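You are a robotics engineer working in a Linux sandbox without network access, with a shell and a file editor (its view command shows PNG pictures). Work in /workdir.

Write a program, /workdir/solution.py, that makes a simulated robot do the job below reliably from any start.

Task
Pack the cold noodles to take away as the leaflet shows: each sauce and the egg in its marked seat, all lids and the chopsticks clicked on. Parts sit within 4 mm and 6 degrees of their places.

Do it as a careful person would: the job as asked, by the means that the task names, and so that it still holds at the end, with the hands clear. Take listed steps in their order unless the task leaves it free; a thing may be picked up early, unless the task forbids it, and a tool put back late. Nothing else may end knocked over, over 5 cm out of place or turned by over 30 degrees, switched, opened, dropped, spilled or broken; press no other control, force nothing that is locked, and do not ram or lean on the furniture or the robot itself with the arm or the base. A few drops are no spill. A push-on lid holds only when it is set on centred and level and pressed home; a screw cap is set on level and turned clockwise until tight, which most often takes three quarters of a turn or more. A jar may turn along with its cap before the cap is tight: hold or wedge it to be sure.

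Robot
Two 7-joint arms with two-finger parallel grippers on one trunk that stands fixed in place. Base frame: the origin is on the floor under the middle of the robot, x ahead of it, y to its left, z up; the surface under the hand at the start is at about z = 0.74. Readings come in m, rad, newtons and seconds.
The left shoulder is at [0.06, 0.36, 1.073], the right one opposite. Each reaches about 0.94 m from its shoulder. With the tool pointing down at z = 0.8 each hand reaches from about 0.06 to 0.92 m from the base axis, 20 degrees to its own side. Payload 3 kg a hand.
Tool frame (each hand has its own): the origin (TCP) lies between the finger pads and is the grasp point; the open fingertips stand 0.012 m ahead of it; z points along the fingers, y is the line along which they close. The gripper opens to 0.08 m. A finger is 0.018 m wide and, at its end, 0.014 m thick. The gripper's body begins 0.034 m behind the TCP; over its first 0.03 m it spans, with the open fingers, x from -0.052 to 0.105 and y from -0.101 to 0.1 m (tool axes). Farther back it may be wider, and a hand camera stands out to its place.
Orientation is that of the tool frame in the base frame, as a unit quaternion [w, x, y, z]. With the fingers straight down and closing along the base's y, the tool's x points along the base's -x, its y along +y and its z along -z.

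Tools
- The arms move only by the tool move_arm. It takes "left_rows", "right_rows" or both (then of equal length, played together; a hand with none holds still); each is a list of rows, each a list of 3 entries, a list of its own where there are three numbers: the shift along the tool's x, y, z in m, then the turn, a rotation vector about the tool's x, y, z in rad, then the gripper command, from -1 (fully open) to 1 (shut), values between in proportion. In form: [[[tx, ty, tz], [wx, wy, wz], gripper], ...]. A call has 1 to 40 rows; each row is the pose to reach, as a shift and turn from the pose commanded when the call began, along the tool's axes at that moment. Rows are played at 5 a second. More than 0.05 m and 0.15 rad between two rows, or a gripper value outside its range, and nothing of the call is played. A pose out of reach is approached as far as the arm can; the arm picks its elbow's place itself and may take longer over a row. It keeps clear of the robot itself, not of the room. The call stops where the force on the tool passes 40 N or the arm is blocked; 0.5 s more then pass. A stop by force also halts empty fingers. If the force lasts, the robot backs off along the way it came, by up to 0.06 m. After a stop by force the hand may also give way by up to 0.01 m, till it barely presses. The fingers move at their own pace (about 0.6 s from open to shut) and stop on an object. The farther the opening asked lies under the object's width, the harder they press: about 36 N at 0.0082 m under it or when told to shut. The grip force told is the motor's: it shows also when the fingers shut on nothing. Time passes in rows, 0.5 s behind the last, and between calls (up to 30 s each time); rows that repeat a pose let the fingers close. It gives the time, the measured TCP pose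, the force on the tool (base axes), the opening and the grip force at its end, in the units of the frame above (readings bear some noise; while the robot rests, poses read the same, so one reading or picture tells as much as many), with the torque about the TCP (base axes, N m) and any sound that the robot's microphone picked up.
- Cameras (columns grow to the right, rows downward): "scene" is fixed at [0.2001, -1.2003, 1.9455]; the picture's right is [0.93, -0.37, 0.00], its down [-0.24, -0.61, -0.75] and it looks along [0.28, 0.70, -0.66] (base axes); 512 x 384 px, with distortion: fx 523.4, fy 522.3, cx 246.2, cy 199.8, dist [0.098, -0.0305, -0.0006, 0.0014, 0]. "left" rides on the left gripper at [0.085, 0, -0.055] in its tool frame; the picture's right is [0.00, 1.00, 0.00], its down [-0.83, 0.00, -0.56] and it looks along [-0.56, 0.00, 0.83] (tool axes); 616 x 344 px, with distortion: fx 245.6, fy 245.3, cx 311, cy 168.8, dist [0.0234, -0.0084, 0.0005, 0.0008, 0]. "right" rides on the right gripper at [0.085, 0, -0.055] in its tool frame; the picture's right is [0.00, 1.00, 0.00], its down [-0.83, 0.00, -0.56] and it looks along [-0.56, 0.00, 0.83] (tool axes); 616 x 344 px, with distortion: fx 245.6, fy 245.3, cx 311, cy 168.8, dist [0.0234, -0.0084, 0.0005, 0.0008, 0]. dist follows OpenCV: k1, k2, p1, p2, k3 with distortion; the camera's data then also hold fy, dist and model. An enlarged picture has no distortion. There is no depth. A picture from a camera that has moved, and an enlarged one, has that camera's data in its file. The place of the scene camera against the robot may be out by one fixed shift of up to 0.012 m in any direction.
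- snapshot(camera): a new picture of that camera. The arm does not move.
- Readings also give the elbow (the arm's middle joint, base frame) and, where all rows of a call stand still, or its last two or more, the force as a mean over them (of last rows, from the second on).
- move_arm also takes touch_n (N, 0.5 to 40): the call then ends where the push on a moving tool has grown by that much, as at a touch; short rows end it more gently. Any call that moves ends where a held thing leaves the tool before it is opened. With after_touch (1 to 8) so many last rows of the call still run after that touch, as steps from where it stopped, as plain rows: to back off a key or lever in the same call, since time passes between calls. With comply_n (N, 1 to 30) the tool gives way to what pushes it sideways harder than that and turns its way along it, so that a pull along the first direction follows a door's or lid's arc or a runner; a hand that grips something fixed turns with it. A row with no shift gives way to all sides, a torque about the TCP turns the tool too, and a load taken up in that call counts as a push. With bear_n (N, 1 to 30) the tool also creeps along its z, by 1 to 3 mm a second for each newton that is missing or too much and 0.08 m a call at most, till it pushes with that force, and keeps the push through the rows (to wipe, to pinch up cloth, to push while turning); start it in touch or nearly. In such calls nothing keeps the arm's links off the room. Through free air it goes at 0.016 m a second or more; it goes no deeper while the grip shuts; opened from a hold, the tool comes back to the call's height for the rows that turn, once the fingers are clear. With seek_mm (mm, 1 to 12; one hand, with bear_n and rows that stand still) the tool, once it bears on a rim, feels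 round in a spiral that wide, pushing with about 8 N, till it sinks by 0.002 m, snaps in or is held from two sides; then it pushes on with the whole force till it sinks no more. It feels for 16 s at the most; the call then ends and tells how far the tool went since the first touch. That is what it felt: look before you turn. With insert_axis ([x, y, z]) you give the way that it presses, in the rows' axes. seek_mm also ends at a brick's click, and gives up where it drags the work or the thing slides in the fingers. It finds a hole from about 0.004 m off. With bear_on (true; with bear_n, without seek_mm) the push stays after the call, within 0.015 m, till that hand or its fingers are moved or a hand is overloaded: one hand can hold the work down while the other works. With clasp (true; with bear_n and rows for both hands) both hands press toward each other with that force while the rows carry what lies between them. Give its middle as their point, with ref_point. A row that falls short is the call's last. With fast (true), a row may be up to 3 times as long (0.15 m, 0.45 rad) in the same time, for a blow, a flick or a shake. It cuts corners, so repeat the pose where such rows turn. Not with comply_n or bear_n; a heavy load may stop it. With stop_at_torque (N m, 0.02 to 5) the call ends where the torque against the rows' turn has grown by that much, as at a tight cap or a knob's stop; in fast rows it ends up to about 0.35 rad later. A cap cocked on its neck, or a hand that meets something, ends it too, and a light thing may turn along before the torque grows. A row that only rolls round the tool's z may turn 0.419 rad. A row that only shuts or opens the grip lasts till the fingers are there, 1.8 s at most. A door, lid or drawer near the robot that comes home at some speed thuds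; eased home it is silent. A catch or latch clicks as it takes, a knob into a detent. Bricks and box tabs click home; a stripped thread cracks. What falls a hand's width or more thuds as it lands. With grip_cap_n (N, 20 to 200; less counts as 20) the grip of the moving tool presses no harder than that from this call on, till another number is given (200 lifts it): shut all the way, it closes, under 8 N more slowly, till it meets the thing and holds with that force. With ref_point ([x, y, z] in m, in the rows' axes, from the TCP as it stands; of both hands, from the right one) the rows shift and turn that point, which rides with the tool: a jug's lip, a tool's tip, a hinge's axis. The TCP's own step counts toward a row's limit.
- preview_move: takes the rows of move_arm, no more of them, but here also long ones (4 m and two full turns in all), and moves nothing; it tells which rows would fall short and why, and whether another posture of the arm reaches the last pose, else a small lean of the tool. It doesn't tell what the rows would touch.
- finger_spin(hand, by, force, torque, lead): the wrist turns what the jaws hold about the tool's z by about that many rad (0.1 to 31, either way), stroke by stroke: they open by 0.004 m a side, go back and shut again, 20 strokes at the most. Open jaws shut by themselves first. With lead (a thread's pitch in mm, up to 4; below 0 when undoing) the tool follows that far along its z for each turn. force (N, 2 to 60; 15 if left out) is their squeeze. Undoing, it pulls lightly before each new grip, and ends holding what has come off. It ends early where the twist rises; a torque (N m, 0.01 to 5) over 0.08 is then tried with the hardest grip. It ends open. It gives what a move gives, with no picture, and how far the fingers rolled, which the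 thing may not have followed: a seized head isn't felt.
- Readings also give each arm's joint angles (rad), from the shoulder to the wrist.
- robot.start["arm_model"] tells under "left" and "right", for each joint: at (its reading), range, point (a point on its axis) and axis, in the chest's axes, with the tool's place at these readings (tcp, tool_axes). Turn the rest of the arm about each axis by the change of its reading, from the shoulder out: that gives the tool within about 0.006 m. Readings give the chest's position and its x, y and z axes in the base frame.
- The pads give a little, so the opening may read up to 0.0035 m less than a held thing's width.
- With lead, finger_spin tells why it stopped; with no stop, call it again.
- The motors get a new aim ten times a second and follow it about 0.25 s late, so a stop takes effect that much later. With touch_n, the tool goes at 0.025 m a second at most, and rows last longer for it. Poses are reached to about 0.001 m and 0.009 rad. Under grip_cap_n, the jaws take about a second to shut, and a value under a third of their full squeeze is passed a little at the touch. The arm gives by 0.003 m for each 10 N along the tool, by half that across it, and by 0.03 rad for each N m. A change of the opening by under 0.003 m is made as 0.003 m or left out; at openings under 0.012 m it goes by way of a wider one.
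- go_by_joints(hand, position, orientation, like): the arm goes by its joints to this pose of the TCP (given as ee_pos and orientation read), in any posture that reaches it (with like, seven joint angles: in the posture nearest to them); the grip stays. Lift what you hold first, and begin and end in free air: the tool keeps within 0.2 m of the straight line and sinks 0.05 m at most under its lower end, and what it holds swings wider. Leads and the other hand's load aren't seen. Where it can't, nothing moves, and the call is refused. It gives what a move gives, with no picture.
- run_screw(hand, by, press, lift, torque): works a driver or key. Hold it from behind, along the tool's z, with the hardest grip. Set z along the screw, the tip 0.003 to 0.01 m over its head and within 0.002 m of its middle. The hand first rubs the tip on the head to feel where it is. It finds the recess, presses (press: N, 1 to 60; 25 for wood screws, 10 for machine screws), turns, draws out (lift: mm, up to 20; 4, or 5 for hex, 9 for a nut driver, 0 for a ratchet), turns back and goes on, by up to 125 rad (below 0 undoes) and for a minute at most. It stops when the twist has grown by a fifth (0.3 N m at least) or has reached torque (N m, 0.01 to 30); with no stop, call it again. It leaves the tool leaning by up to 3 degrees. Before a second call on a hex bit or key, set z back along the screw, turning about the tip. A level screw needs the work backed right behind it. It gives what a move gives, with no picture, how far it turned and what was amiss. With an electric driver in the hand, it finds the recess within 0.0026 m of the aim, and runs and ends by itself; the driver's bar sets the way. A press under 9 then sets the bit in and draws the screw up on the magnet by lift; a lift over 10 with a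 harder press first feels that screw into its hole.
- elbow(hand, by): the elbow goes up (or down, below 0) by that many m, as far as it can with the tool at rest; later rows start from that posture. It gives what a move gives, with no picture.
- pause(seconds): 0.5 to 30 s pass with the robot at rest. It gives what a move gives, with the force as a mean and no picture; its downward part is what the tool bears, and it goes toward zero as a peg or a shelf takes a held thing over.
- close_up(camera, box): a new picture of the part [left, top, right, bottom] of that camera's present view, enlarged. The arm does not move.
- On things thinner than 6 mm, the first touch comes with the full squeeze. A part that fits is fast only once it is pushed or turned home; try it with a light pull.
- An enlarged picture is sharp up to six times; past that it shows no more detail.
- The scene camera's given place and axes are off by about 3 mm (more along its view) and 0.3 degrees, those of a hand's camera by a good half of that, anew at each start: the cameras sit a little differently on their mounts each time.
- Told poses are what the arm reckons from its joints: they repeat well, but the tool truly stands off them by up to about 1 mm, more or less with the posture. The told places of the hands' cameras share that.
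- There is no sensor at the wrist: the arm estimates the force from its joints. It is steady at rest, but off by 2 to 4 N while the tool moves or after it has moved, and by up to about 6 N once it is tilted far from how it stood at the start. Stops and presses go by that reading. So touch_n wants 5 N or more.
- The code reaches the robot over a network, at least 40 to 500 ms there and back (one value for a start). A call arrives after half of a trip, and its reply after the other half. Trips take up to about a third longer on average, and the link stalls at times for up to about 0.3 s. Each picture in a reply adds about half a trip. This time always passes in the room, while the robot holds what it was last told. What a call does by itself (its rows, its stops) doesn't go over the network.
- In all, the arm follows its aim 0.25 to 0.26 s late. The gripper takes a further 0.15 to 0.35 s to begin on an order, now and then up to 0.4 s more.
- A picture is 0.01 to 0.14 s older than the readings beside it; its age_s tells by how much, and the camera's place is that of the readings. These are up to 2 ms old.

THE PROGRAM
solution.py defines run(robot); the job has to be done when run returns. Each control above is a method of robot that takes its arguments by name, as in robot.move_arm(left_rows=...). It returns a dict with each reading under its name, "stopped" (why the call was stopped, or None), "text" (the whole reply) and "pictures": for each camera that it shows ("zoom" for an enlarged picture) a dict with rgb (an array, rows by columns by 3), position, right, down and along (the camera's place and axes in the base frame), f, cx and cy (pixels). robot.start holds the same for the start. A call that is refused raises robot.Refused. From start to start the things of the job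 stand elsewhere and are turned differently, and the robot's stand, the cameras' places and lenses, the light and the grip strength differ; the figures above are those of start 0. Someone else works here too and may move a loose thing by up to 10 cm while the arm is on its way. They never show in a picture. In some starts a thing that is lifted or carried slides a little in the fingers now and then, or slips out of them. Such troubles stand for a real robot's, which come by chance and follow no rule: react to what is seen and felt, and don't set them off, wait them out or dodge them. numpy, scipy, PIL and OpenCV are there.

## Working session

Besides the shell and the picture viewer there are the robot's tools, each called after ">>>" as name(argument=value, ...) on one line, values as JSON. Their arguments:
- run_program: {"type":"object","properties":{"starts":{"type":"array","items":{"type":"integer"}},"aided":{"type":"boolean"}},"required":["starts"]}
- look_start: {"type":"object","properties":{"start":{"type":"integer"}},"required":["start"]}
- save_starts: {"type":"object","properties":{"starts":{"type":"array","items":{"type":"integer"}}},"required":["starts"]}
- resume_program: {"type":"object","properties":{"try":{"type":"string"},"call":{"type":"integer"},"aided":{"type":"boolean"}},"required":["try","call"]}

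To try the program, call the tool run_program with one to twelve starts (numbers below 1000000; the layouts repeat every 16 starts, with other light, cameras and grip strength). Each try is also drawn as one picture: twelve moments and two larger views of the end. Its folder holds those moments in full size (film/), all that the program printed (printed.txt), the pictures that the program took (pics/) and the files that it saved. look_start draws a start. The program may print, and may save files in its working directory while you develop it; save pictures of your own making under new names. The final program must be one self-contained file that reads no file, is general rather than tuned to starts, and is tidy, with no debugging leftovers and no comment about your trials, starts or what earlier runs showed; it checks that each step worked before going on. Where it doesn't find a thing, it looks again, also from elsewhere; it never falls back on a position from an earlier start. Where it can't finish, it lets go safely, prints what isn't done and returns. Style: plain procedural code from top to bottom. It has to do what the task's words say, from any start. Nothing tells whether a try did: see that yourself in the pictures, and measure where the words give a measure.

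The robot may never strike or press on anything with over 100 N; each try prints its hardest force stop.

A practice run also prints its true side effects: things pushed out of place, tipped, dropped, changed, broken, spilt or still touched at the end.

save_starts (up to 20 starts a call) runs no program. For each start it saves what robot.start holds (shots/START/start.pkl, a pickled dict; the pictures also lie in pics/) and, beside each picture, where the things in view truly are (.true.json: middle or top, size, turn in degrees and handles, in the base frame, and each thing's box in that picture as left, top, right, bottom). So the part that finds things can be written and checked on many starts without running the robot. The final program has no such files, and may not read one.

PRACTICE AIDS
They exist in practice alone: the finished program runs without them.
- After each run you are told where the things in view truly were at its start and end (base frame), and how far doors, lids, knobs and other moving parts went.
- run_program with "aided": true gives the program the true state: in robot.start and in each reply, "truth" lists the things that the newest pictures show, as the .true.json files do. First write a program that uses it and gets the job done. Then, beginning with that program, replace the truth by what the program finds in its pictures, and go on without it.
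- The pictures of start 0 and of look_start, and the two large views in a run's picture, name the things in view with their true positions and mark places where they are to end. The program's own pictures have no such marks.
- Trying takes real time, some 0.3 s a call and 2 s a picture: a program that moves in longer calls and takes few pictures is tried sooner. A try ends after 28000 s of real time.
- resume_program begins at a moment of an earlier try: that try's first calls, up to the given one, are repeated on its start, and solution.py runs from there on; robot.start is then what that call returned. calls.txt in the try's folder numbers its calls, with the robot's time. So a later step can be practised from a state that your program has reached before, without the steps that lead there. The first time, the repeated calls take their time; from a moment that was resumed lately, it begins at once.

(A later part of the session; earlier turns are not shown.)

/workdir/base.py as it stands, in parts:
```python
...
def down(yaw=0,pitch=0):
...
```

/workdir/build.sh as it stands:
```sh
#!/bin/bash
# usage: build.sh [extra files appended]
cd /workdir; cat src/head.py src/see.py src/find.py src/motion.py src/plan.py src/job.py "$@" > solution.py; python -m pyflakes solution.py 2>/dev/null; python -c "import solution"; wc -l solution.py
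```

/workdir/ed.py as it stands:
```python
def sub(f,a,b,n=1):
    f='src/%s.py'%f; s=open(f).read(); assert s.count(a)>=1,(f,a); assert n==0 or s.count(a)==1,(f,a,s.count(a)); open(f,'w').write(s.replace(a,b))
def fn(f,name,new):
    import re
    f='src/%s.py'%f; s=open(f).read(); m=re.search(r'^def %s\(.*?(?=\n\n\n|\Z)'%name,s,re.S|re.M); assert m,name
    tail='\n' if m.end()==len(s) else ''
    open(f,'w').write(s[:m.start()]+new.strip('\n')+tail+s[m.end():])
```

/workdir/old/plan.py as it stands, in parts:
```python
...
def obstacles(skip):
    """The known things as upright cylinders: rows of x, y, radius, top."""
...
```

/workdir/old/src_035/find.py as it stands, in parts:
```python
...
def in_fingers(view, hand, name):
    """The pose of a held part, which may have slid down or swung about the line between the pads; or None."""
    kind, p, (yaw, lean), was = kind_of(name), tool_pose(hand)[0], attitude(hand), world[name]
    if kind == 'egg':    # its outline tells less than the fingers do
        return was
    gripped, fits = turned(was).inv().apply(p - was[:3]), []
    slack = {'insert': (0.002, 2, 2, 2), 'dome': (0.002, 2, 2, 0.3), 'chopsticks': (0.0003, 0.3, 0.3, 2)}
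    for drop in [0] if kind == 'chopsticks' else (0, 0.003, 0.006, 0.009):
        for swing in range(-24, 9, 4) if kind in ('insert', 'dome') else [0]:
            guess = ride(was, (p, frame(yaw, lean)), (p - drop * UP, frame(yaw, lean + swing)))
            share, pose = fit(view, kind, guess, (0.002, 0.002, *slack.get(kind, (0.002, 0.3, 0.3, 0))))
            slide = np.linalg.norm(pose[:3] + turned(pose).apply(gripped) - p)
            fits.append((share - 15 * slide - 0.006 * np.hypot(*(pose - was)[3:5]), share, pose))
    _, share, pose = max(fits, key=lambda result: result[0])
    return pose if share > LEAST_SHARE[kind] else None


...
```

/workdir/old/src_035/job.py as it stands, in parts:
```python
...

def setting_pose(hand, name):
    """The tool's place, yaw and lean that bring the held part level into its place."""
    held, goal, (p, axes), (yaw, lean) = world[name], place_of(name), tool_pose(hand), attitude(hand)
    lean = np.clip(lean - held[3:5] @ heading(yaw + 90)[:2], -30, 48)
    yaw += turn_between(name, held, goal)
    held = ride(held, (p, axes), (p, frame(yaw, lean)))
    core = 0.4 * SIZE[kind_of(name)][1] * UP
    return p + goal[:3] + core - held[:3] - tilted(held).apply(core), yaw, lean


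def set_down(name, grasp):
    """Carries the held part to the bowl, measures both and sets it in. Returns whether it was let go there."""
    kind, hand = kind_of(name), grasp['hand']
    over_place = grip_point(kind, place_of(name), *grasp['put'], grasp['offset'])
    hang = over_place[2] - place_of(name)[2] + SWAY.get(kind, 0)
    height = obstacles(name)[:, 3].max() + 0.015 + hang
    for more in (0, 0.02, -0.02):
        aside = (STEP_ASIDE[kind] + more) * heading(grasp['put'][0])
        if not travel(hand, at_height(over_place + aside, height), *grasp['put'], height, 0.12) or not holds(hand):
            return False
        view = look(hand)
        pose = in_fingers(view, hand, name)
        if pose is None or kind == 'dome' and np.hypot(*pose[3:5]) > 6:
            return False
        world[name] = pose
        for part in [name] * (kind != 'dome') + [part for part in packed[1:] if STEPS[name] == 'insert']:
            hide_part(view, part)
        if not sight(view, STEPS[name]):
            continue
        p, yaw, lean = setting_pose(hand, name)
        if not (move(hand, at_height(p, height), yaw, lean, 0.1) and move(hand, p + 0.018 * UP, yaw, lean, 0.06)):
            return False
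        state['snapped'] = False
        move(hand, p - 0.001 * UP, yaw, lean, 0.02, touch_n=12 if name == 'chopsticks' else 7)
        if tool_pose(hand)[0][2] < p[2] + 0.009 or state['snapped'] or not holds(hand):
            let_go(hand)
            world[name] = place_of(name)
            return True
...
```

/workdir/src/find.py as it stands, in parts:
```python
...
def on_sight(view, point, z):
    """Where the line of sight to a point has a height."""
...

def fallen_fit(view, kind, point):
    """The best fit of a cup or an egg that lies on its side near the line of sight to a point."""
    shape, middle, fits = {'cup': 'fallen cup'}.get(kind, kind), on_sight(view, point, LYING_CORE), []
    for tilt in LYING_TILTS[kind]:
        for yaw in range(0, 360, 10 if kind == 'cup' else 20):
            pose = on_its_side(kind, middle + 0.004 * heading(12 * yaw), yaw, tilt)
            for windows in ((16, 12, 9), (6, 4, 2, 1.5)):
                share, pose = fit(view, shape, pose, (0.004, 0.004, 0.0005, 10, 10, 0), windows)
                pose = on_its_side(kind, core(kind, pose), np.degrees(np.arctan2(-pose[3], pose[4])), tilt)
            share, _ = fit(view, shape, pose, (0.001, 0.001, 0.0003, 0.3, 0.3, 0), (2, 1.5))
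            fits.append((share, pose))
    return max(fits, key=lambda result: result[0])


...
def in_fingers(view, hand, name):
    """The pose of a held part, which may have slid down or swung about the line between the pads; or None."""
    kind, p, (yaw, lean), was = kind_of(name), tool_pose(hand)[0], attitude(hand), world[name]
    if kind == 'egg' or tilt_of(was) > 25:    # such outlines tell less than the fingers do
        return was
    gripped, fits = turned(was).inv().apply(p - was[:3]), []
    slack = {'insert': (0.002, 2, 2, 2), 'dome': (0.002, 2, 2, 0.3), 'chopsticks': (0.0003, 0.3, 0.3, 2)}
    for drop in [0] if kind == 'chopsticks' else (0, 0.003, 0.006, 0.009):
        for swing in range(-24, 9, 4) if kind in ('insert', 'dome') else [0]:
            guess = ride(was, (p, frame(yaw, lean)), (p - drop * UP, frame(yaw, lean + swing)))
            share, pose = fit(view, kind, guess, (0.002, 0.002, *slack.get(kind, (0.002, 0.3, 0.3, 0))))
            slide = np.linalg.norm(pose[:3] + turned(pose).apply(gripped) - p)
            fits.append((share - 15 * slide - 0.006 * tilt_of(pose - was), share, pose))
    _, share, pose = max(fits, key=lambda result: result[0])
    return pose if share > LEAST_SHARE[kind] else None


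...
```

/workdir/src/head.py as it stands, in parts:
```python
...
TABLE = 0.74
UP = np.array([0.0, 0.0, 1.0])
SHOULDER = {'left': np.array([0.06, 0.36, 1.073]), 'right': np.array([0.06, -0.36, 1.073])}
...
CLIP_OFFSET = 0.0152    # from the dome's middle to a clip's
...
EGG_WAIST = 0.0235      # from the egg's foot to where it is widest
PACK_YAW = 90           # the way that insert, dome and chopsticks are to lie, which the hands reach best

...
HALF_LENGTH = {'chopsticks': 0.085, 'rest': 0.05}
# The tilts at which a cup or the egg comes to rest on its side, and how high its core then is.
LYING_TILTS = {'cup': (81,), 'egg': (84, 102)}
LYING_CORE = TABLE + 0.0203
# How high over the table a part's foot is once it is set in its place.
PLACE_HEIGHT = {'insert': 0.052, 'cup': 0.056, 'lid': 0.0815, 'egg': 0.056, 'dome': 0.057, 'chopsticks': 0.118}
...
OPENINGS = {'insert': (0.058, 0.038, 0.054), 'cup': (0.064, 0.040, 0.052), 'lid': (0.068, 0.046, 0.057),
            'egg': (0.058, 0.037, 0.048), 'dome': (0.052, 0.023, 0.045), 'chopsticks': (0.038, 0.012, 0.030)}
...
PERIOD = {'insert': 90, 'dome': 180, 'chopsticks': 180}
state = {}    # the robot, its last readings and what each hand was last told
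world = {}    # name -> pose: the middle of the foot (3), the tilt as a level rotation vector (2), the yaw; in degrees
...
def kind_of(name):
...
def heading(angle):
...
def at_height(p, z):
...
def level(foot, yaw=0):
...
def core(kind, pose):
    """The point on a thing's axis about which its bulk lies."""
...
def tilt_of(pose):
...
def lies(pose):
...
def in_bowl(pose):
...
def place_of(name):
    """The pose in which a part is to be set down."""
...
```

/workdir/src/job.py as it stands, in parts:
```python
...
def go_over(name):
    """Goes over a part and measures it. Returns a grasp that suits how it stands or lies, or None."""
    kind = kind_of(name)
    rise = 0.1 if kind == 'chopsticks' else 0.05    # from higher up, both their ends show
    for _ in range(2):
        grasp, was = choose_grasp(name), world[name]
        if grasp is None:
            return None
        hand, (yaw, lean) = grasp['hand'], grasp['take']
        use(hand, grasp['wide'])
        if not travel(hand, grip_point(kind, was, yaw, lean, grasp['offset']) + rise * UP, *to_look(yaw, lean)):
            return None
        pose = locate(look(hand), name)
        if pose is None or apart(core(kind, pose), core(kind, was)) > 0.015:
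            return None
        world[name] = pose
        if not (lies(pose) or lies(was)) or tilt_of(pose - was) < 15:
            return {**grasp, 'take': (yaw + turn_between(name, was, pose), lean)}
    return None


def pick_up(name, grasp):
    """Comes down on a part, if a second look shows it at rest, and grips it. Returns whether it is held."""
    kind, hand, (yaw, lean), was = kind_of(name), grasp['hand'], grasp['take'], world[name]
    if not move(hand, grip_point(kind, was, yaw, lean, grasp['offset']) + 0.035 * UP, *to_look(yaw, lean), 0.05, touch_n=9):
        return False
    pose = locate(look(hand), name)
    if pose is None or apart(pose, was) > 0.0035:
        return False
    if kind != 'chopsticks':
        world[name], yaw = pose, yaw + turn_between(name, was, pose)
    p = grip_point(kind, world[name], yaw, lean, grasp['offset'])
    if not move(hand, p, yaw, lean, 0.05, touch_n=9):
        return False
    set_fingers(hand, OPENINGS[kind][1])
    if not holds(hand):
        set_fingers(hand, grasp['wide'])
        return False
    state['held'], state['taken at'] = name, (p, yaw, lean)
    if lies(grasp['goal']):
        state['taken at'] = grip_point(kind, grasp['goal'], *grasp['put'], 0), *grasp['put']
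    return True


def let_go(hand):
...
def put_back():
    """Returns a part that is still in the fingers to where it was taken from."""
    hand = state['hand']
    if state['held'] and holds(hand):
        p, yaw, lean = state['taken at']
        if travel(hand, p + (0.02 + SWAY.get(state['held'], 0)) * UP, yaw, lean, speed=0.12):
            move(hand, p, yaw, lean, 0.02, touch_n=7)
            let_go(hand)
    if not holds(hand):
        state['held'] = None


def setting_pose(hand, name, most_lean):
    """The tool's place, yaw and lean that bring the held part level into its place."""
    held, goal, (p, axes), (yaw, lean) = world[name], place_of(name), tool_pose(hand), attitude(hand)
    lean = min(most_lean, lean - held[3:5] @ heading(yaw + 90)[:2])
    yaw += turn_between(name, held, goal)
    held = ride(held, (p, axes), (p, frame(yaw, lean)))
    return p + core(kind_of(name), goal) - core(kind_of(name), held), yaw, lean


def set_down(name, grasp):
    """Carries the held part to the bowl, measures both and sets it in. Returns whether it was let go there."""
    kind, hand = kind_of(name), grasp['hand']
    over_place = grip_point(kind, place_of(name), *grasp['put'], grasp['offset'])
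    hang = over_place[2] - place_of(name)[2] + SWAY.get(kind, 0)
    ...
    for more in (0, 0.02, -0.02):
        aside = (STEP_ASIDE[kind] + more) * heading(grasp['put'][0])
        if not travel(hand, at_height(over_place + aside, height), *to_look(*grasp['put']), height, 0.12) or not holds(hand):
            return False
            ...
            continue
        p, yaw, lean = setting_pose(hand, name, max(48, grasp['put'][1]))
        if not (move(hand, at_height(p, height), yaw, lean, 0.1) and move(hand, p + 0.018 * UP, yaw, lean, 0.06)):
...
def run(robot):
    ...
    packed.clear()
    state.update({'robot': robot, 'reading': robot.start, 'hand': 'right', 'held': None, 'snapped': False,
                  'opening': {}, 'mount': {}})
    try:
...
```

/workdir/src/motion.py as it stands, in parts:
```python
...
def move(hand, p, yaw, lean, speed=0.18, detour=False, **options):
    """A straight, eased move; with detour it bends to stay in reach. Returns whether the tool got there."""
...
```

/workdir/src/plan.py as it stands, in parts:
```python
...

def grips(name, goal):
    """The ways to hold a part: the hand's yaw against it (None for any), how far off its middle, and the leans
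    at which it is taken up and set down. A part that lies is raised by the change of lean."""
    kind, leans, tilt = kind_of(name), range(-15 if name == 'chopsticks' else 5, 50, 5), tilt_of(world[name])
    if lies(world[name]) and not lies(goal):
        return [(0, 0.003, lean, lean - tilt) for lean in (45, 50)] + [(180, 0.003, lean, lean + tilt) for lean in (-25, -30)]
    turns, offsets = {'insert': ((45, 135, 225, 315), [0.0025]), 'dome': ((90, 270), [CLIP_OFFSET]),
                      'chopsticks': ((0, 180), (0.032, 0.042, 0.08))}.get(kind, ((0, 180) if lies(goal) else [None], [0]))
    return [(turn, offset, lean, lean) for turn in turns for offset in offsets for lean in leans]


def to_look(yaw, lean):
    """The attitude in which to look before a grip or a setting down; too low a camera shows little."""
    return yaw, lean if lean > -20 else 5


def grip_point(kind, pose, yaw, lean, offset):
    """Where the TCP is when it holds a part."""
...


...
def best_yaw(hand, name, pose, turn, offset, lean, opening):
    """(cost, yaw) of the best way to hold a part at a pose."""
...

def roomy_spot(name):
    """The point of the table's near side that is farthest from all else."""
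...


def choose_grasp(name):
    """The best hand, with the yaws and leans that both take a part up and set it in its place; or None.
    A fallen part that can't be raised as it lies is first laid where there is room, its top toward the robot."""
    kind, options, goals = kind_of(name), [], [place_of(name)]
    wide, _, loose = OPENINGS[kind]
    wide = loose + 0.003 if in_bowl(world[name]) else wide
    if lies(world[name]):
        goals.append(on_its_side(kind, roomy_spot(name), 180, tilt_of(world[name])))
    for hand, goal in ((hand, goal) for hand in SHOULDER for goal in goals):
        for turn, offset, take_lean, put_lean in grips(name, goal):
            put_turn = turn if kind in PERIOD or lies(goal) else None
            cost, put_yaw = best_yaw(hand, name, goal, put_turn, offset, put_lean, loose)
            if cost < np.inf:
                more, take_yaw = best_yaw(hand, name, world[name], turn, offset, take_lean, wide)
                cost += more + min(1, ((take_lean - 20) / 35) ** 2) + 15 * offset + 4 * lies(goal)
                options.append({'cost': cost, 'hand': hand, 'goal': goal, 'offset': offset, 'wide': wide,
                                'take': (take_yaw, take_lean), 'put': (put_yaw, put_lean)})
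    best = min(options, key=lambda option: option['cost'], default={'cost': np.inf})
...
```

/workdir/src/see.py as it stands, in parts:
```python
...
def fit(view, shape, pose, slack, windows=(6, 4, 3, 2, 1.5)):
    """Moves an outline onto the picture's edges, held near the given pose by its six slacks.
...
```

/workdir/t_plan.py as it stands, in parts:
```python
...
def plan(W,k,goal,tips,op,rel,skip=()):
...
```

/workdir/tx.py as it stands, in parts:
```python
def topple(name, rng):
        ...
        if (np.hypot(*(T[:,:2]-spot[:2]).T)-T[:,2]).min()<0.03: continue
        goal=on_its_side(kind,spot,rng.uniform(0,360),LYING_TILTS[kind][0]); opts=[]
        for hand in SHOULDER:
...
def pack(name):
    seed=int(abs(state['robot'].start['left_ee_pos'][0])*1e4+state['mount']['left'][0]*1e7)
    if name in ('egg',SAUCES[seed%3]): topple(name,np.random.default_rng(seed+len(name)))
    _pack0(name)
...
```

```bash
cd /workdir && python - <<'E'
from ed import *
sub('head',"""# The tilts at which a cup or the egg comes to rest on its side, and how high its core then is.
LYING_TILTS = {'cup': (81,), 'egg': (84, 102)}
LYING_CORE = TABLE + 0.0203
""","""# The tilt of a cup or the egg that has been laid on its side, and how high its core then is.
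LYING_TILT = {'cup': 81, 'egg': 84}
LYING_CORE = TABLE + 0.0203
""")
fn('head','on_its_side','''
def on_its_side(kind, middle, yaw, raised=0):
    """The pose of a part that lies on the table, with its core over a point and its top toward a yaw."""
    pose = np.array([0, 0, 0, *((LYING_TILT[kind] - raised) * heading(yaw + 90)[:2]), yaw])
    return pose + level(at_height(middle, LYING_CORE) - core(kind, pose))
''')
fn('find','fallen_fit','''
def fallen_fit(view, kind, point):
    """The best fit of a cup or an egg that lies on its side near the line of sight to a point."""
    shape, middle, fits = {'cup': 'fallen cup'}.get(kind, kind), on_sight(view, point, LYING_CORE), []
    for yaw in range(0, 360, 10 if kind == 'cup' else 20):
        pose = on_its_side(kind, middle + 0.004 * heading(12 * yaw), yaw)
        for windows in ((16, 12, 9), (6, 4, 2, 1.5)):
            share, pose = fit(view, shape, pose, (0.004, 0.004, 0.0005, 10, 10, 0), windows)
            pose = on_its_side(kind, core(kind, pose), np.degrees(np.arctan2(-pose[3], pose[4])))
        fits.append((share, pose))
    return max(fits, key=lambda result: result[0])
''')
sub('find',"""    if kind == 'egg' or tilt_of(was) > 25:    # such outlines tell less than the fingers do
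""","""    if kind == 'egg':    # its outline tells less than the fingers do
""")
fn('plan','grips','''
def grips(name, goal):
    """The ways to hold a part: the hand's yaw against it (None for any), how far off its middle, and the leans
    at which it is taken up and set down. The change of lean raises the top of a part that lies."""
    if lies(world[name]):
        rise = tilt_of(world[name]) - tilt_of(goal)
        return [(turn, 0.003, lean, lean + way * rise) for turn, way in ((0, -1), (180, 1))
                for lean in range(-30, 50, 5) if -15 <= lean + way * rise <= MOST_LEAN]
    turns, offsets = {'insert': ((45, 135, 225, 315), [0.0025]), 'dome': ((90, 270), [CLIP_OFFSET]),
                      'chopsticks': ((0, 180), (0.032, 0.042, 0.08))}.get(name, ([None], [0]))
    leans = range(-15 if name == 'chopsticks' else 5, 50, 5)
    return [(turn, offset, lean, lean) for turn in turns for offset in offsets for lean in leans]
''')
s=open('src/plan.py').read(); i=s.index('def to_look'); j=s.index('def grip_point'); open('src/plan.py','w').write(s[:i]+s[j:])
fn('plan','roomy_spot','''
def goals_of(name):
    """The poses to which a part may be taken next. How a fallen part lies is not known well enough to raise it:
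    it is first laid down with its top a little up, where the left hand has room to get under it."""
    kind, things = kind_of(name), obstacles(name)
    if not lies(world[name]) or state['laid']:
        return [place_of(name)]
    poses = [on_its_side(kind, (x, y), 90, 15) for x in (0.62, 0.67) for y in np.arange(-0.1, 0.31, 0.05)]
    return [pose for pose in poses if (np.hypot(*(things[:, :2] - pose[:2]).T) - things[:, 2]).min() > 0.05
            and best_yaw('left', name, pose, 180, 0, -30, OPENINGS[kind][0])[0] < 1]
''')
fn('plan','choose_grasp','''
def choose_grasp(name):
    """The best hand, with the yaws and leans that both take a part up and set it down; or None."""
    kind, options = kind_of(name), []
    wide, _, loose = OPENINGS[kind]
    wide = loose + 0.003 if in_bowl(world[name]) else wide
    for goal, hand in ((goal, hand) for goal in goals_of(name) for hand in SHOULDER):
        for turn, offset, take_lean, put_lean in grips(name, goal):
            put_turn = turn if kind in PERIOD or lies(goal) else None
            cost, put_yaw = best_yaw(hand, name, goal, put_turn, offset, put_lean, loose)
            if cost < np.inf:
                more, take_yaw = best_yaw(hand, name, world[name], turn, offset, take_lean, wide)
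                options.append({'cost': cost + more + ((take_lean - 20) / 35) ** 2 + 15 * offset, 'hand': hand, 'goal': goal,
                                'take': (take_yaw, take_lean), 'put': (put_yaw, put_lean), 'offset': offset, 'wide': wide})
    best = min(options, key=lambda option: option['cost'], default={'cost': np.inf})
    return best if best['cost'] < np.inf else None
''')
sub('head',"""PACK_YAW = 90 ""","""MOST_LEAN = 55          # of the hand when it sets a part down
PACK_YAW = 90 """)
sub('job',"grasp['offset']) + rise * UP, *to_look(yaw, lean)):","grasp['offset']) + rise * UP, yaw, max(lean, -15)):")
sub('job',"+ 0.035 * UP, *to_look(yaw, lean), 0.05","+ 0.035 * UP, yaw, max(lean, -15), 0.05")
sub('job',"*to_look(*grasp['put']), height","*grasp['put'], height")
sub('job',"def setting_pose(hand, name, most_lean):","def setting_pose(hand, name):")
sub('job',"min(most_lean, lean","min(MOST_LEAN, lean")
sub('job',"= setting_pose(hand, name, max(48, grasp['put'][1]))","= setting_pose(hand, name)")
sub('job',"""    state['held'], state['taken at'] = name, (p, yaw, lean)
""","""    state['held'], state['taken at'], state['laid'] = name, (p, yaw, lean), False
""")
sub('job',"*grasp['put'], 0), *grasp['put']","*grasp['put'], grasp['offset']), *grasp['put']")
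sub('job',"""            move(hand, p, yaw, lean, 0.02, touch_n=7)
            let_go(hand)
""","""            move(hand, p, yaw, lean, 0.02, touch_n=7)
            state['laid'] = lies(world[state['held']])
            let_go(hand)
""")
sub('job',"'snapped': False,","'snapped': False, 'laid': False,")
E
sed -i 's/,LYING_TILTS\[kind\]\[0\])/)/' tx.py
sed -i "s/    if name in ('egg',SAUCES\[seed%3\])/    if name in ('egg',SAUCES[seed\/\/7%3])/" tx.py
./build.sh dev.py tx.py
```

```text
1135 solution.py
```

```bash
cd /workdir && cat build.sh && wc -l src/*.py solution.py && cat src/head.py src/job.py
```

```text
#!/bin/bash
# usage: build.sh [extra files appended]
cd /workdir; cat src/head.py src/see.py src/find.py src/motion.py src/plan.py src/job.py "$@" > solution.py; python -m pyflakes solution.py 2>/dev/null; python -c "import solution"; wc -l solution.py
   185 src/find.py
   161 src/head.py
   248 src/job.py
   112 src/motion.py
   121 src/plan.py
   194 src/see.py
  1135 solution.py
  2156 total
"""Packs the cold noodles as the leaflet shows: insert, sauce cups, their lids, egg, dome, chopsticks.

Every part is found by its outline in the hand cameras. Before a part is set down, it and its place
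are measured in one picture. Lids and chopsticks count as on only once they were heard to snap.
"""
import cv2
import numpy as np
from scipy.spatial.transform import Rotation

TABLE = 0.74
UP = np.array([0.0, 0.0, 1.0])
SHOULDER = {'left': np.array([0.06, 0.36, 1.073]), 'right': np.array([0.06, -0.36, 1.073])}
OWN_SIDE = {'left': 1, 'right': -1}
OTHER = {'left': 'right', 'right': 'left'}

# The parts in the leaflet's order, each with the thing by which its place is measured.
STEPS = {'insert': 'bowl', 'chilli': 'insert', 'vinegar': 'insert', 'sesame': 'insert',
         'chilli lid': 'chilli', 'vinegar lid': 'vinegar', 'sesame lid': 'sesame',
         'egg': 'insert', 'dome': 'bowl', 'chopsticks': 'dome'}
SAUCES = ('chilli', 'vinegar', 'sesame')
SUPPORTS = {'egg': 'stand', 'chopsticks': 'rest'}
SEAT_ANGLE = {'vinegar': 45, 'chilli': 135, 'sesame': 225, 'egg': 315}
SEAT_CIRCLE = 0.042     # from the insert's middle to a seat's
CLIP_OFFSET = 0.0152    # from the dome's middle to a clip's
DOME_ROOF = 0.058
EGG_WAIST = 0.0235      # from the egg's foot to where it is widest
MOST_LEAN = 55          # of the hand when it sets a part down
PACK_YAW = 90           # the way that insert, dome and chopsticks are to lie, which the hands reach best

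# Radius and height of each kind of thing; the long ones are a row of such cylinders.
SIZE = {'bowl': (0.076, 0.062), 'insert': (0.072, 0.016), 'cup': (0.0235, 0.030), 'lid': (0.0262, 0.009),
        'egg': (0.021, 0.054), 'dome': (0.080, 0.070), 'chopsticks': (0.012, 0.010),
        'stand': (0.030, 0.015), 'rest': (0.026, 0.012)}
HALF_LENGTH = {'chopsticks': 0.085, 'rest': 0.05}
# The tilt of a cup or the egg that has been laid on its side, and how high its core then is.
LYING_TILT = {'cup': 81, 'egg': 84}
LYING_CORE = TABLE + 0.0203
# How high over the table a part's foot is once it is set in its place.
PLACE_HEIGHT = {'insert': 0.052, 'cup': 0.056, 'lid': 0.0815, 'egg': 0.056, 'dome': 0.057, 'chopsticks': 0.118}
# Finger openings: to come down round a part, to hold it, and to let it go.
OPENINGS = {'insert': (0.058, 0.038, 0.054), 'cup': (0.064, 0.040, 0.052), 'lid': (0.068, 0.046, 0.057),
            'egg': (0.058, 0.037, 0.048), 'dome': (0.052, 0.023, 0.045), 'chopsticks': (0.038, 0.012, 0.030)}
# How far a held part is kept to the side while the camera looks past it at its place.
STEP_ASIDE = {'insert': 0.08, 'cup': 0.055, 'lid': 0.055, 'egg': 0.055, 'dome': 0, 'chopsticks': 0}
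# How much higher a part is carried because it may swing down in the fingers.
SWAY = {'insert': 0.01, 'dome': 0.025, 'chopsticks': 0.03}
# The kinds that snap on: how high over their foot they are pressed, with what opening, and what lean is too much.
PRESSES = {'lid': (0.009, 0, 40), 'dome': (DOME_ROOF, 0.045, 40), 'chopsticks': (0.010, 0.04, 8)}
# The kinds whose turn matters, with the turn after which their outline repeats.
PERIOD = {'insert': 90, 'dome': 180, 'chopsticks': 180}

state = {}    # the robot, its last readings and what each hand was last told
world = {}    # name -> pose: the middle of the foot (3), the tilt as a level rotation vector (2), the yaw; in degrees
packed = []   # the parts that are in their places


class Trouble(Exception):
    """The job cannot be finished."""


# ---------------------------------------------------------------- geometry

def kind_of(name):
    return 'cup' if name in SAUCES else name.split()[-1]


def heading(angle):
    return np.array([np.cos(np.radians(angle)), np.sin(np.radians(angle)), 0.0])


def wrap(angle, period=360):
    return (angle + period / 2) % period - period / 2


def at_height(p, z):
    return np.array([p[0], p[1], z])


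def apart(a, b):
    return np.hypot(a[0] - b[0], a[1] - b[1])


def level(foot, yaw=0):
    return np.array([*foot, 0, 0, yaw])


def tilted(pose):
    return Rotation.from_rotvec([*pose[3:5], 0], degrees=True)


def turned(pose):
    return tilted(pose) * Rotation.from_euler('z', pose[5], degrees=True)


def core(kind, pose):
    """The point on a thing's axis about which its bulk lies."""
    return pose[:3] + tilted(pose).apply(0.45 * SIZE[kind][1] * UP)


def tilt_of(pose):
    return np.hypot(*pose[3:5])


def lies(pose):
    return tilt_of(pose) > 45


def on_its_side(kind, middle, yaw, raised=0):
    """The pose of a part that lies on the table, with its core over a point and its top toward a yaw."""
    pose = np.array([0, 0, 0, *((LYING_TILT[kind] - raised) * heading(yaw + 90)[:2]), yaw])
    return pose + level(at_height(middle, LYING_CORE) - core(kind, pose))


def frame(yaw, lean):
    """The tool's axes. It leans about the line along which the fingers close; a positive lean raises the camera."""
    return Rotation.from_euler('ZY', [yaw, 180 + lean], degrees=True).as_matrix()


def ride(pose, before, after):
    """The pose of a thing that rides with a tool from one (place, axes) to another."""
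    change = after[1] @ before[1].T
    turn = Rotation.from_matrix(change) * turned(pose)
    axis = turn.apply(UP)
    tilt = np.cross(UP, axis) / (np.hypot(*axis[:2]) + 1e-12) * np.degrees(np.arccos(np.clip(axis[2], -1, 1)))
    x, y, _ = (Rotation.from_rotvec(-tilt, degrees=True) * turn).apply([1, 0, 0])
    return np.array([*(after[0] + change @ (pose[:3] - before[0])), *tilt[:2], np.degrees(np.arctan2(y, x))])


def cylinders(name):
    """A known thing as upright cylinders: rows of x, y, radius, top."""
    pose, kind = world[name], kind_of(name)
    radius, height = SIZE[kind]
    if kind == 'egg' or lies(pose):
        middles = pose[:3] + tilted(pose).apply([0.4 * height * UP, 0.6 * height * UP])
        return [(x, y, radius, z + radius) for x, y, z in middles]
    along = np.linspace(-1, 1, 9) * HALF_LENGTH[kind] if kind in HALF_LENGTH else [0]
    return [(x, y, radius, z) for x, y, z in pose[:3] + turned(pose).apply([(x, 0, height) for x in along])]


def obstacles(*skip):
    return np.array([row for name in world if name not in skip for row in cylinders(name)]).reshape(-1, 4)


def in_bowl(pose):
    return pose[2] > TABLE + 0.035


def turn_between(name, a, b):
    """How far a part has to turn from one pose to another; a round one need not."""
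    return wrap(b[5] - a[5], 180) if kind_of(name) in PERIOD or lies(b) else 0


def place_of(name):
    """The pose in which a part is to be set down."""
    kind, base, yaw = kind_of(name), world[STEPS[name]], world[name][5]
    foot = at_height(base, TABLE + PLACE_HEIGHT[kind])
    if name in SEAT_ANGLE:
        foot += SEAT_CIRCLE * heading(base[5] + SEAT_ANGLE[name])
    if kind in PERIOD:
        yaw += wrap((PACK_YAW if kind == 'insert' else world['insert' if kind == 'dome' else 'dome'][5]) - yaw, 180)
    return level(foot, yaw)


# ---------------------------------------------------------------- the job

def look(hand):
    """A view from a hand's camera, with the fingers hidden."""
    view = prepared(state['robot'].snapshot(camera=hand)['pictures'][hand])
    p, axes = tool_pose(hand)
    view['position'] = p + axes @ state['mount'][hand]
    hide_fingers(view, p, axes, state['reading'][hand + '_grip_width'])
    return view


def go_to_viewpoint(hand, viewpoint, opening):
    x, y, z, lean = viewpoint
    use(hand, opening)
    return travel(hand, np.array([x, y * OWN_SIDE[hand], z]), 0, lean)


def calibrate(hand):
    """Measures how a camera sits on its hand, in front of another background if need be."""
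    set_fingers(hand, 0.08)
    for viewpoint in VIEWPOINTS:
        state['mount'][hand] = camera_mount(state['robot'].snapshot(camera=hand)['pictures'][hand], *tool_pose(hand))
        if state['mount'][hand] is not None:
            return
        go_to_viewpoint(hand, viewpoint, 0.08)
    raise Trouble(f'the {hand} camera does not show the fingers')


def survey(*wanted):
    """Looks for everything that is still loose on the table, from one viewpoint after another."""
    loose = [name for name in SEARCH_ORDER if name not in packed and (name != 'bowl' or name in wanted)]
    before, views = dict(world), []
    for hand, viewpoint in [(hand, viewpoint) for hand in (state['hand'], OTHER[state['hand']]) for viewpoint in VIEWPOINTS]:
        go_to_viewpoint(hand, viewpoint, 0)
        views.append(look(hand))
        for name in loose:
            world.pop(name, None)
        for name in loose:
            pose = find(views, name, kind_of(name))
            if pose is not None:
                world[name] = pose
        if all(name in world for name in loose):
            break
    missing = [name for name in loose if name not in world]
    if any(name in wanted for name in missing):
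        raise Trouble('not found: ' + ', '.join(missing))
    world.update({name: before[name] for name in missing})
    for name, support in SUPPORTS.items():
        world.setdefault(support, level(at_height(world[name], TABLE), world[name][5]))
    for name in packed:
        world[name] = world[name] + level(at_height(world['bowl'] - before['bowl'], 0))


def sight(view, base):
    """Measures the bowl or a part in it, and moves all that is packed along. Returns whether it showed."""
    pose = locate(view, base)
    if pose is None:
        return False
    change = level(at_height(pose - world[base], 0))
    for name in ['bowl', *packed]:
        world[name] = world[name] + change
    world[base][5] = pose[5]
    return True


def go_over(name):
    """Goes over a part and measures it. Returns a grasp that suits how it stands or lies, or None."""
    kind = kind_of(name)
    rise = 0.1 if kind == 'chopsticks' else 0.05    # from higher up, both their ends show
    for _ in range(2):
        grasp, was = choose_grasp(name), world[name]
        if grasp is None:
            return None
        hand, (yaw, lean) = grasp['hand'], grasp['take']
        use(hand, grasp['wide'])
        if not travel(hand, grip_point(kind, was, yaw, lean, grasp['offset']) + rise * UP, yaw, max(lean, -15)):
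            return None
        pose = locate(look(hand), name)
        if pose is None or apart(core(kind, pose), core(kind, was)) > 0.015:
            return None
        world[name] = pose
        if not (lies(pose) or lies(was)) or tilt_of(pose - was) < 15:
            return {**grasp, 'take': (yaw + turn_between(name, was, pose), lean)}
    return None


def pick_up(name, grasp):
    """Comes down on a part, if a second look shows it at rest, and grips it. Returns whether it is held."""
    kind, hand, (yaw, lean), was = kind_of(name), grasp['hand'], grasp['take'], world[name]
    if not move(hand, grip_point(kind, was, yaw, lean, grasp['offset']) + 0.035 * UP, yaw, max(lean, -15), 0.05, touch_n=9):
        return False
    pose = locate(look(hand), name)
    if pose is None or apart(pose, was) > 0.0035:
        return False
    if kind != 'chopsticks':
        world[name], yaw = pose, yaw + turn_between(name, was, pose)
    p = grip_point(kind, world[name], yaw, lean, grasp['offset'])
    if not move(hand, p, yaw, lean, 0.05, touch_n=9):
        return False
    set_fingers(hand, OPENINGS[kind][1])
    if not holds(hand):
        set_fingers(hand, grasp['wide'])
        return False
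    state['held'], state['taken at'], state['laid'] = name, (p, yaw, lean), False
    if lies(grasp['goal']):
        state['taken at'] = grip_point(kind, grasp['goal'], *grasp['put'], grasp['offset']), *grasp['put']
    return True


def let_go(hand):
    name, state['held'] = state['held'], None
    set_fingers(hand, OPENINGS[kind_of(name)][2])
    shift(hand, 0.045)


def put_back():
    """Returns a part that is still in the fingers to where it was taken from."""
    hand = state['hand']
    if state['held'] and holds(hand):
        p, yaw, lean = state['taken at']
        if travel(hand, p + (0.02 + SWAY.get(state['held'], 0)) * UP, yaw, lean, speed=0.12):
            move(hand, p, yaw, lean, 0.02, touch_n=7)
            state['laid'] = lies(world[state['held']])
            let_go(hand)
    if not holds(hand):
        state['held'] = None


def setting_pose(hand, name):
    """The tool's place, yaw and lean that bring the held part level into its place."""
    held, goal, (p, axes), (yaw, lean) = world[name], place_of(name), tool_pose(hand), attitude(hand)
    lean = min(MOST_LEAN, lean - held[3:5] @ heading(yaw + 90)[:2])
    yaw += turn_between(name, held, goal)
    held = ride(held, (p, axes), (p, frame(yaw, lean)))
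    return p + core(kind_of(name), goal) - core(kind_of(name), held), yaw, lean


def set_down(name, grasp):
    """Carries the held part to the bowl, measures both and sets it in. Returns whether it was let go there."""
    kind, hand = kind_of(name), grasp['hand']
    over_place = grip_point(kind, place_of(name), *grasp['put'], grasp['offset'])
    hang = over_place[2] - place_of(name)[2] + SWAY.get(kind, 0)
    height = obstacles(name)[:, 3].max() + 0.015 + hang
    for more in (0, 0.02, -0.02):
        aside = (STEP_ASIDE[kind] + more) * heading(grasp['put'][0])
        if not travel(hand, at_height(over_place + aside, height), *grasp['put'], height, 0.12) or not holds(hand):
            return False
        view = look(hand)
        pose = in_fingers(view, hand, name)
        if pose is None or kind == 'dome' and tilt_of(pose) > 6:
            return False
        world[name] = pose
        for part in [name] * (kind != 'dome') + [part for part in packed[1:] if STEPS[name] == 'insert']:
            hide_part(view, part)
        if not sight(view, STEPS[name]):
            continue
        p, yaw, lean = setting_pose(hand, name)
        if not (move(hand, at_height(p, height), yaw, lean, 0.1) and move(hand, p + 0.018 * UP, yaw, lean, 0.06)):
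            return False
        state['snapped'] = False
        move(hand, p - 0.001 * UP, yaw, lean, 0.02, touch_n=12 if name == 'chopsticks' else 7)
        if tool_pose(hand)[0][2] < p[2] + 0.009 or state['snapped'] or not holds(hand):
            let_go(hand)
            world[name] = place_of(name)
            return True
    return False


def sits_in_place(name):
    """Whether a look shows a part in its place."""
    view = look(state['hand'])
    if name in ('insert', 'chopsticks'):
        sight(view, STEPS[name])
    goal, pose = place_of(name), locate(view, name, 0.02)
    if pose is None:
        return False
    world[name] = pose
    near = apart(pose, goal) < (0.0045 if kind_of(name) in PRESSES else 0.0033) and abs(pose[2] - goal[2]) < 0.006
    return near and abs(turn_between(name, pose, goal)) < 5


def press_home(name):
    """Presses on a part that lies in its place, harder until it snaps. Returns whether it did."""
    hand, yaw, lean = choose_press(name)
    use(hand, 0.06)
    if not travel(hand, press_point(name, yaw, lean) + 0.05 * UP, yaw, lean, obstacles()[:, 3].max() + 0.04):
        return False
    if not (state['snapped'] or name == 'chopsticks' or sits_in_place(name)):
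        return False
    set_fingers(hand, PRESSES[kind_of(name)][1])
    for most in (10, 18) if name == 'chopsticks' else (28,):    # a long, hard push drags them along the clips
        move(hand, press_point(name, yaw, lean) + (0.006 if name == 'chopsticks' else 0.002) * UP, yaw, lean, 0.04, touch_n=9)
        unloaded = state['reading'][hand + '_contact_force'][2]
        for _ in range(10):
            pressing = shift(hand, -0.004 if most > 20 else -0.003, 0.015)
            push = state['reading'][hand + '_contact_force'][2] - unloaded
            if not pressing or push > most or state['snapped'] and (push > 15 or name == 'chopsticks'):
                break
        shift(hand, 0.06)
        if state['snapped']:
            return True
    return False


def made_fast(name):
    """Checks a part that was set down, and presses it home if it is one that snaps."""
    if name == 'chopsticks':
        return (state['snapped'] or press_home(name)) and sits_in_place(name)
    return press_home(name) if kind_of(name) in PRESSES else sits_in_place(name)


def pack(name):
    for _ in range(8):
        grasp = go_over(name)
        if grasp and pick_up(name, grasp) and not lies(grasp['goal']) and set_down(name, grasp):
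            if made_fast(name):
                packed.append(name)
                return
        elif state['held'] and holds(state['hand']):
            put_back()
            survey('bowl', name)
        else:
            state['held'] = None
            survey(name)
    raise Trouble(f'the {name} would not go into its place')


def run(robot):
    world.clear()
    packed.clear()
    state.update({'robot': robot, 'reading': robot.start, 'hand': 'right', 'held': None, 'snapped': False, 'laid': False,
                  'opening': {}, 'mount': {}})
    try:
        for hand in SHOULDER:
            state['opening'][hand] = robot.start[hand + '_grip_width']
        for hand in SHOULDER:
            calibrate(hand)
        survey(*SEARCH_ORDER)
        for name in STEPS:
            pack(name)
        print('The noodles are packed.')
    except (Trouble, robot.Refused) as trouble:
        print(f'Stopped, {trouble}. Not done:', ', '.join(name for name in STEPS if name not in packed))
        put_back()
    for hand in (state['hand'], OTHER[state['hand']]):
        park(hand)
```

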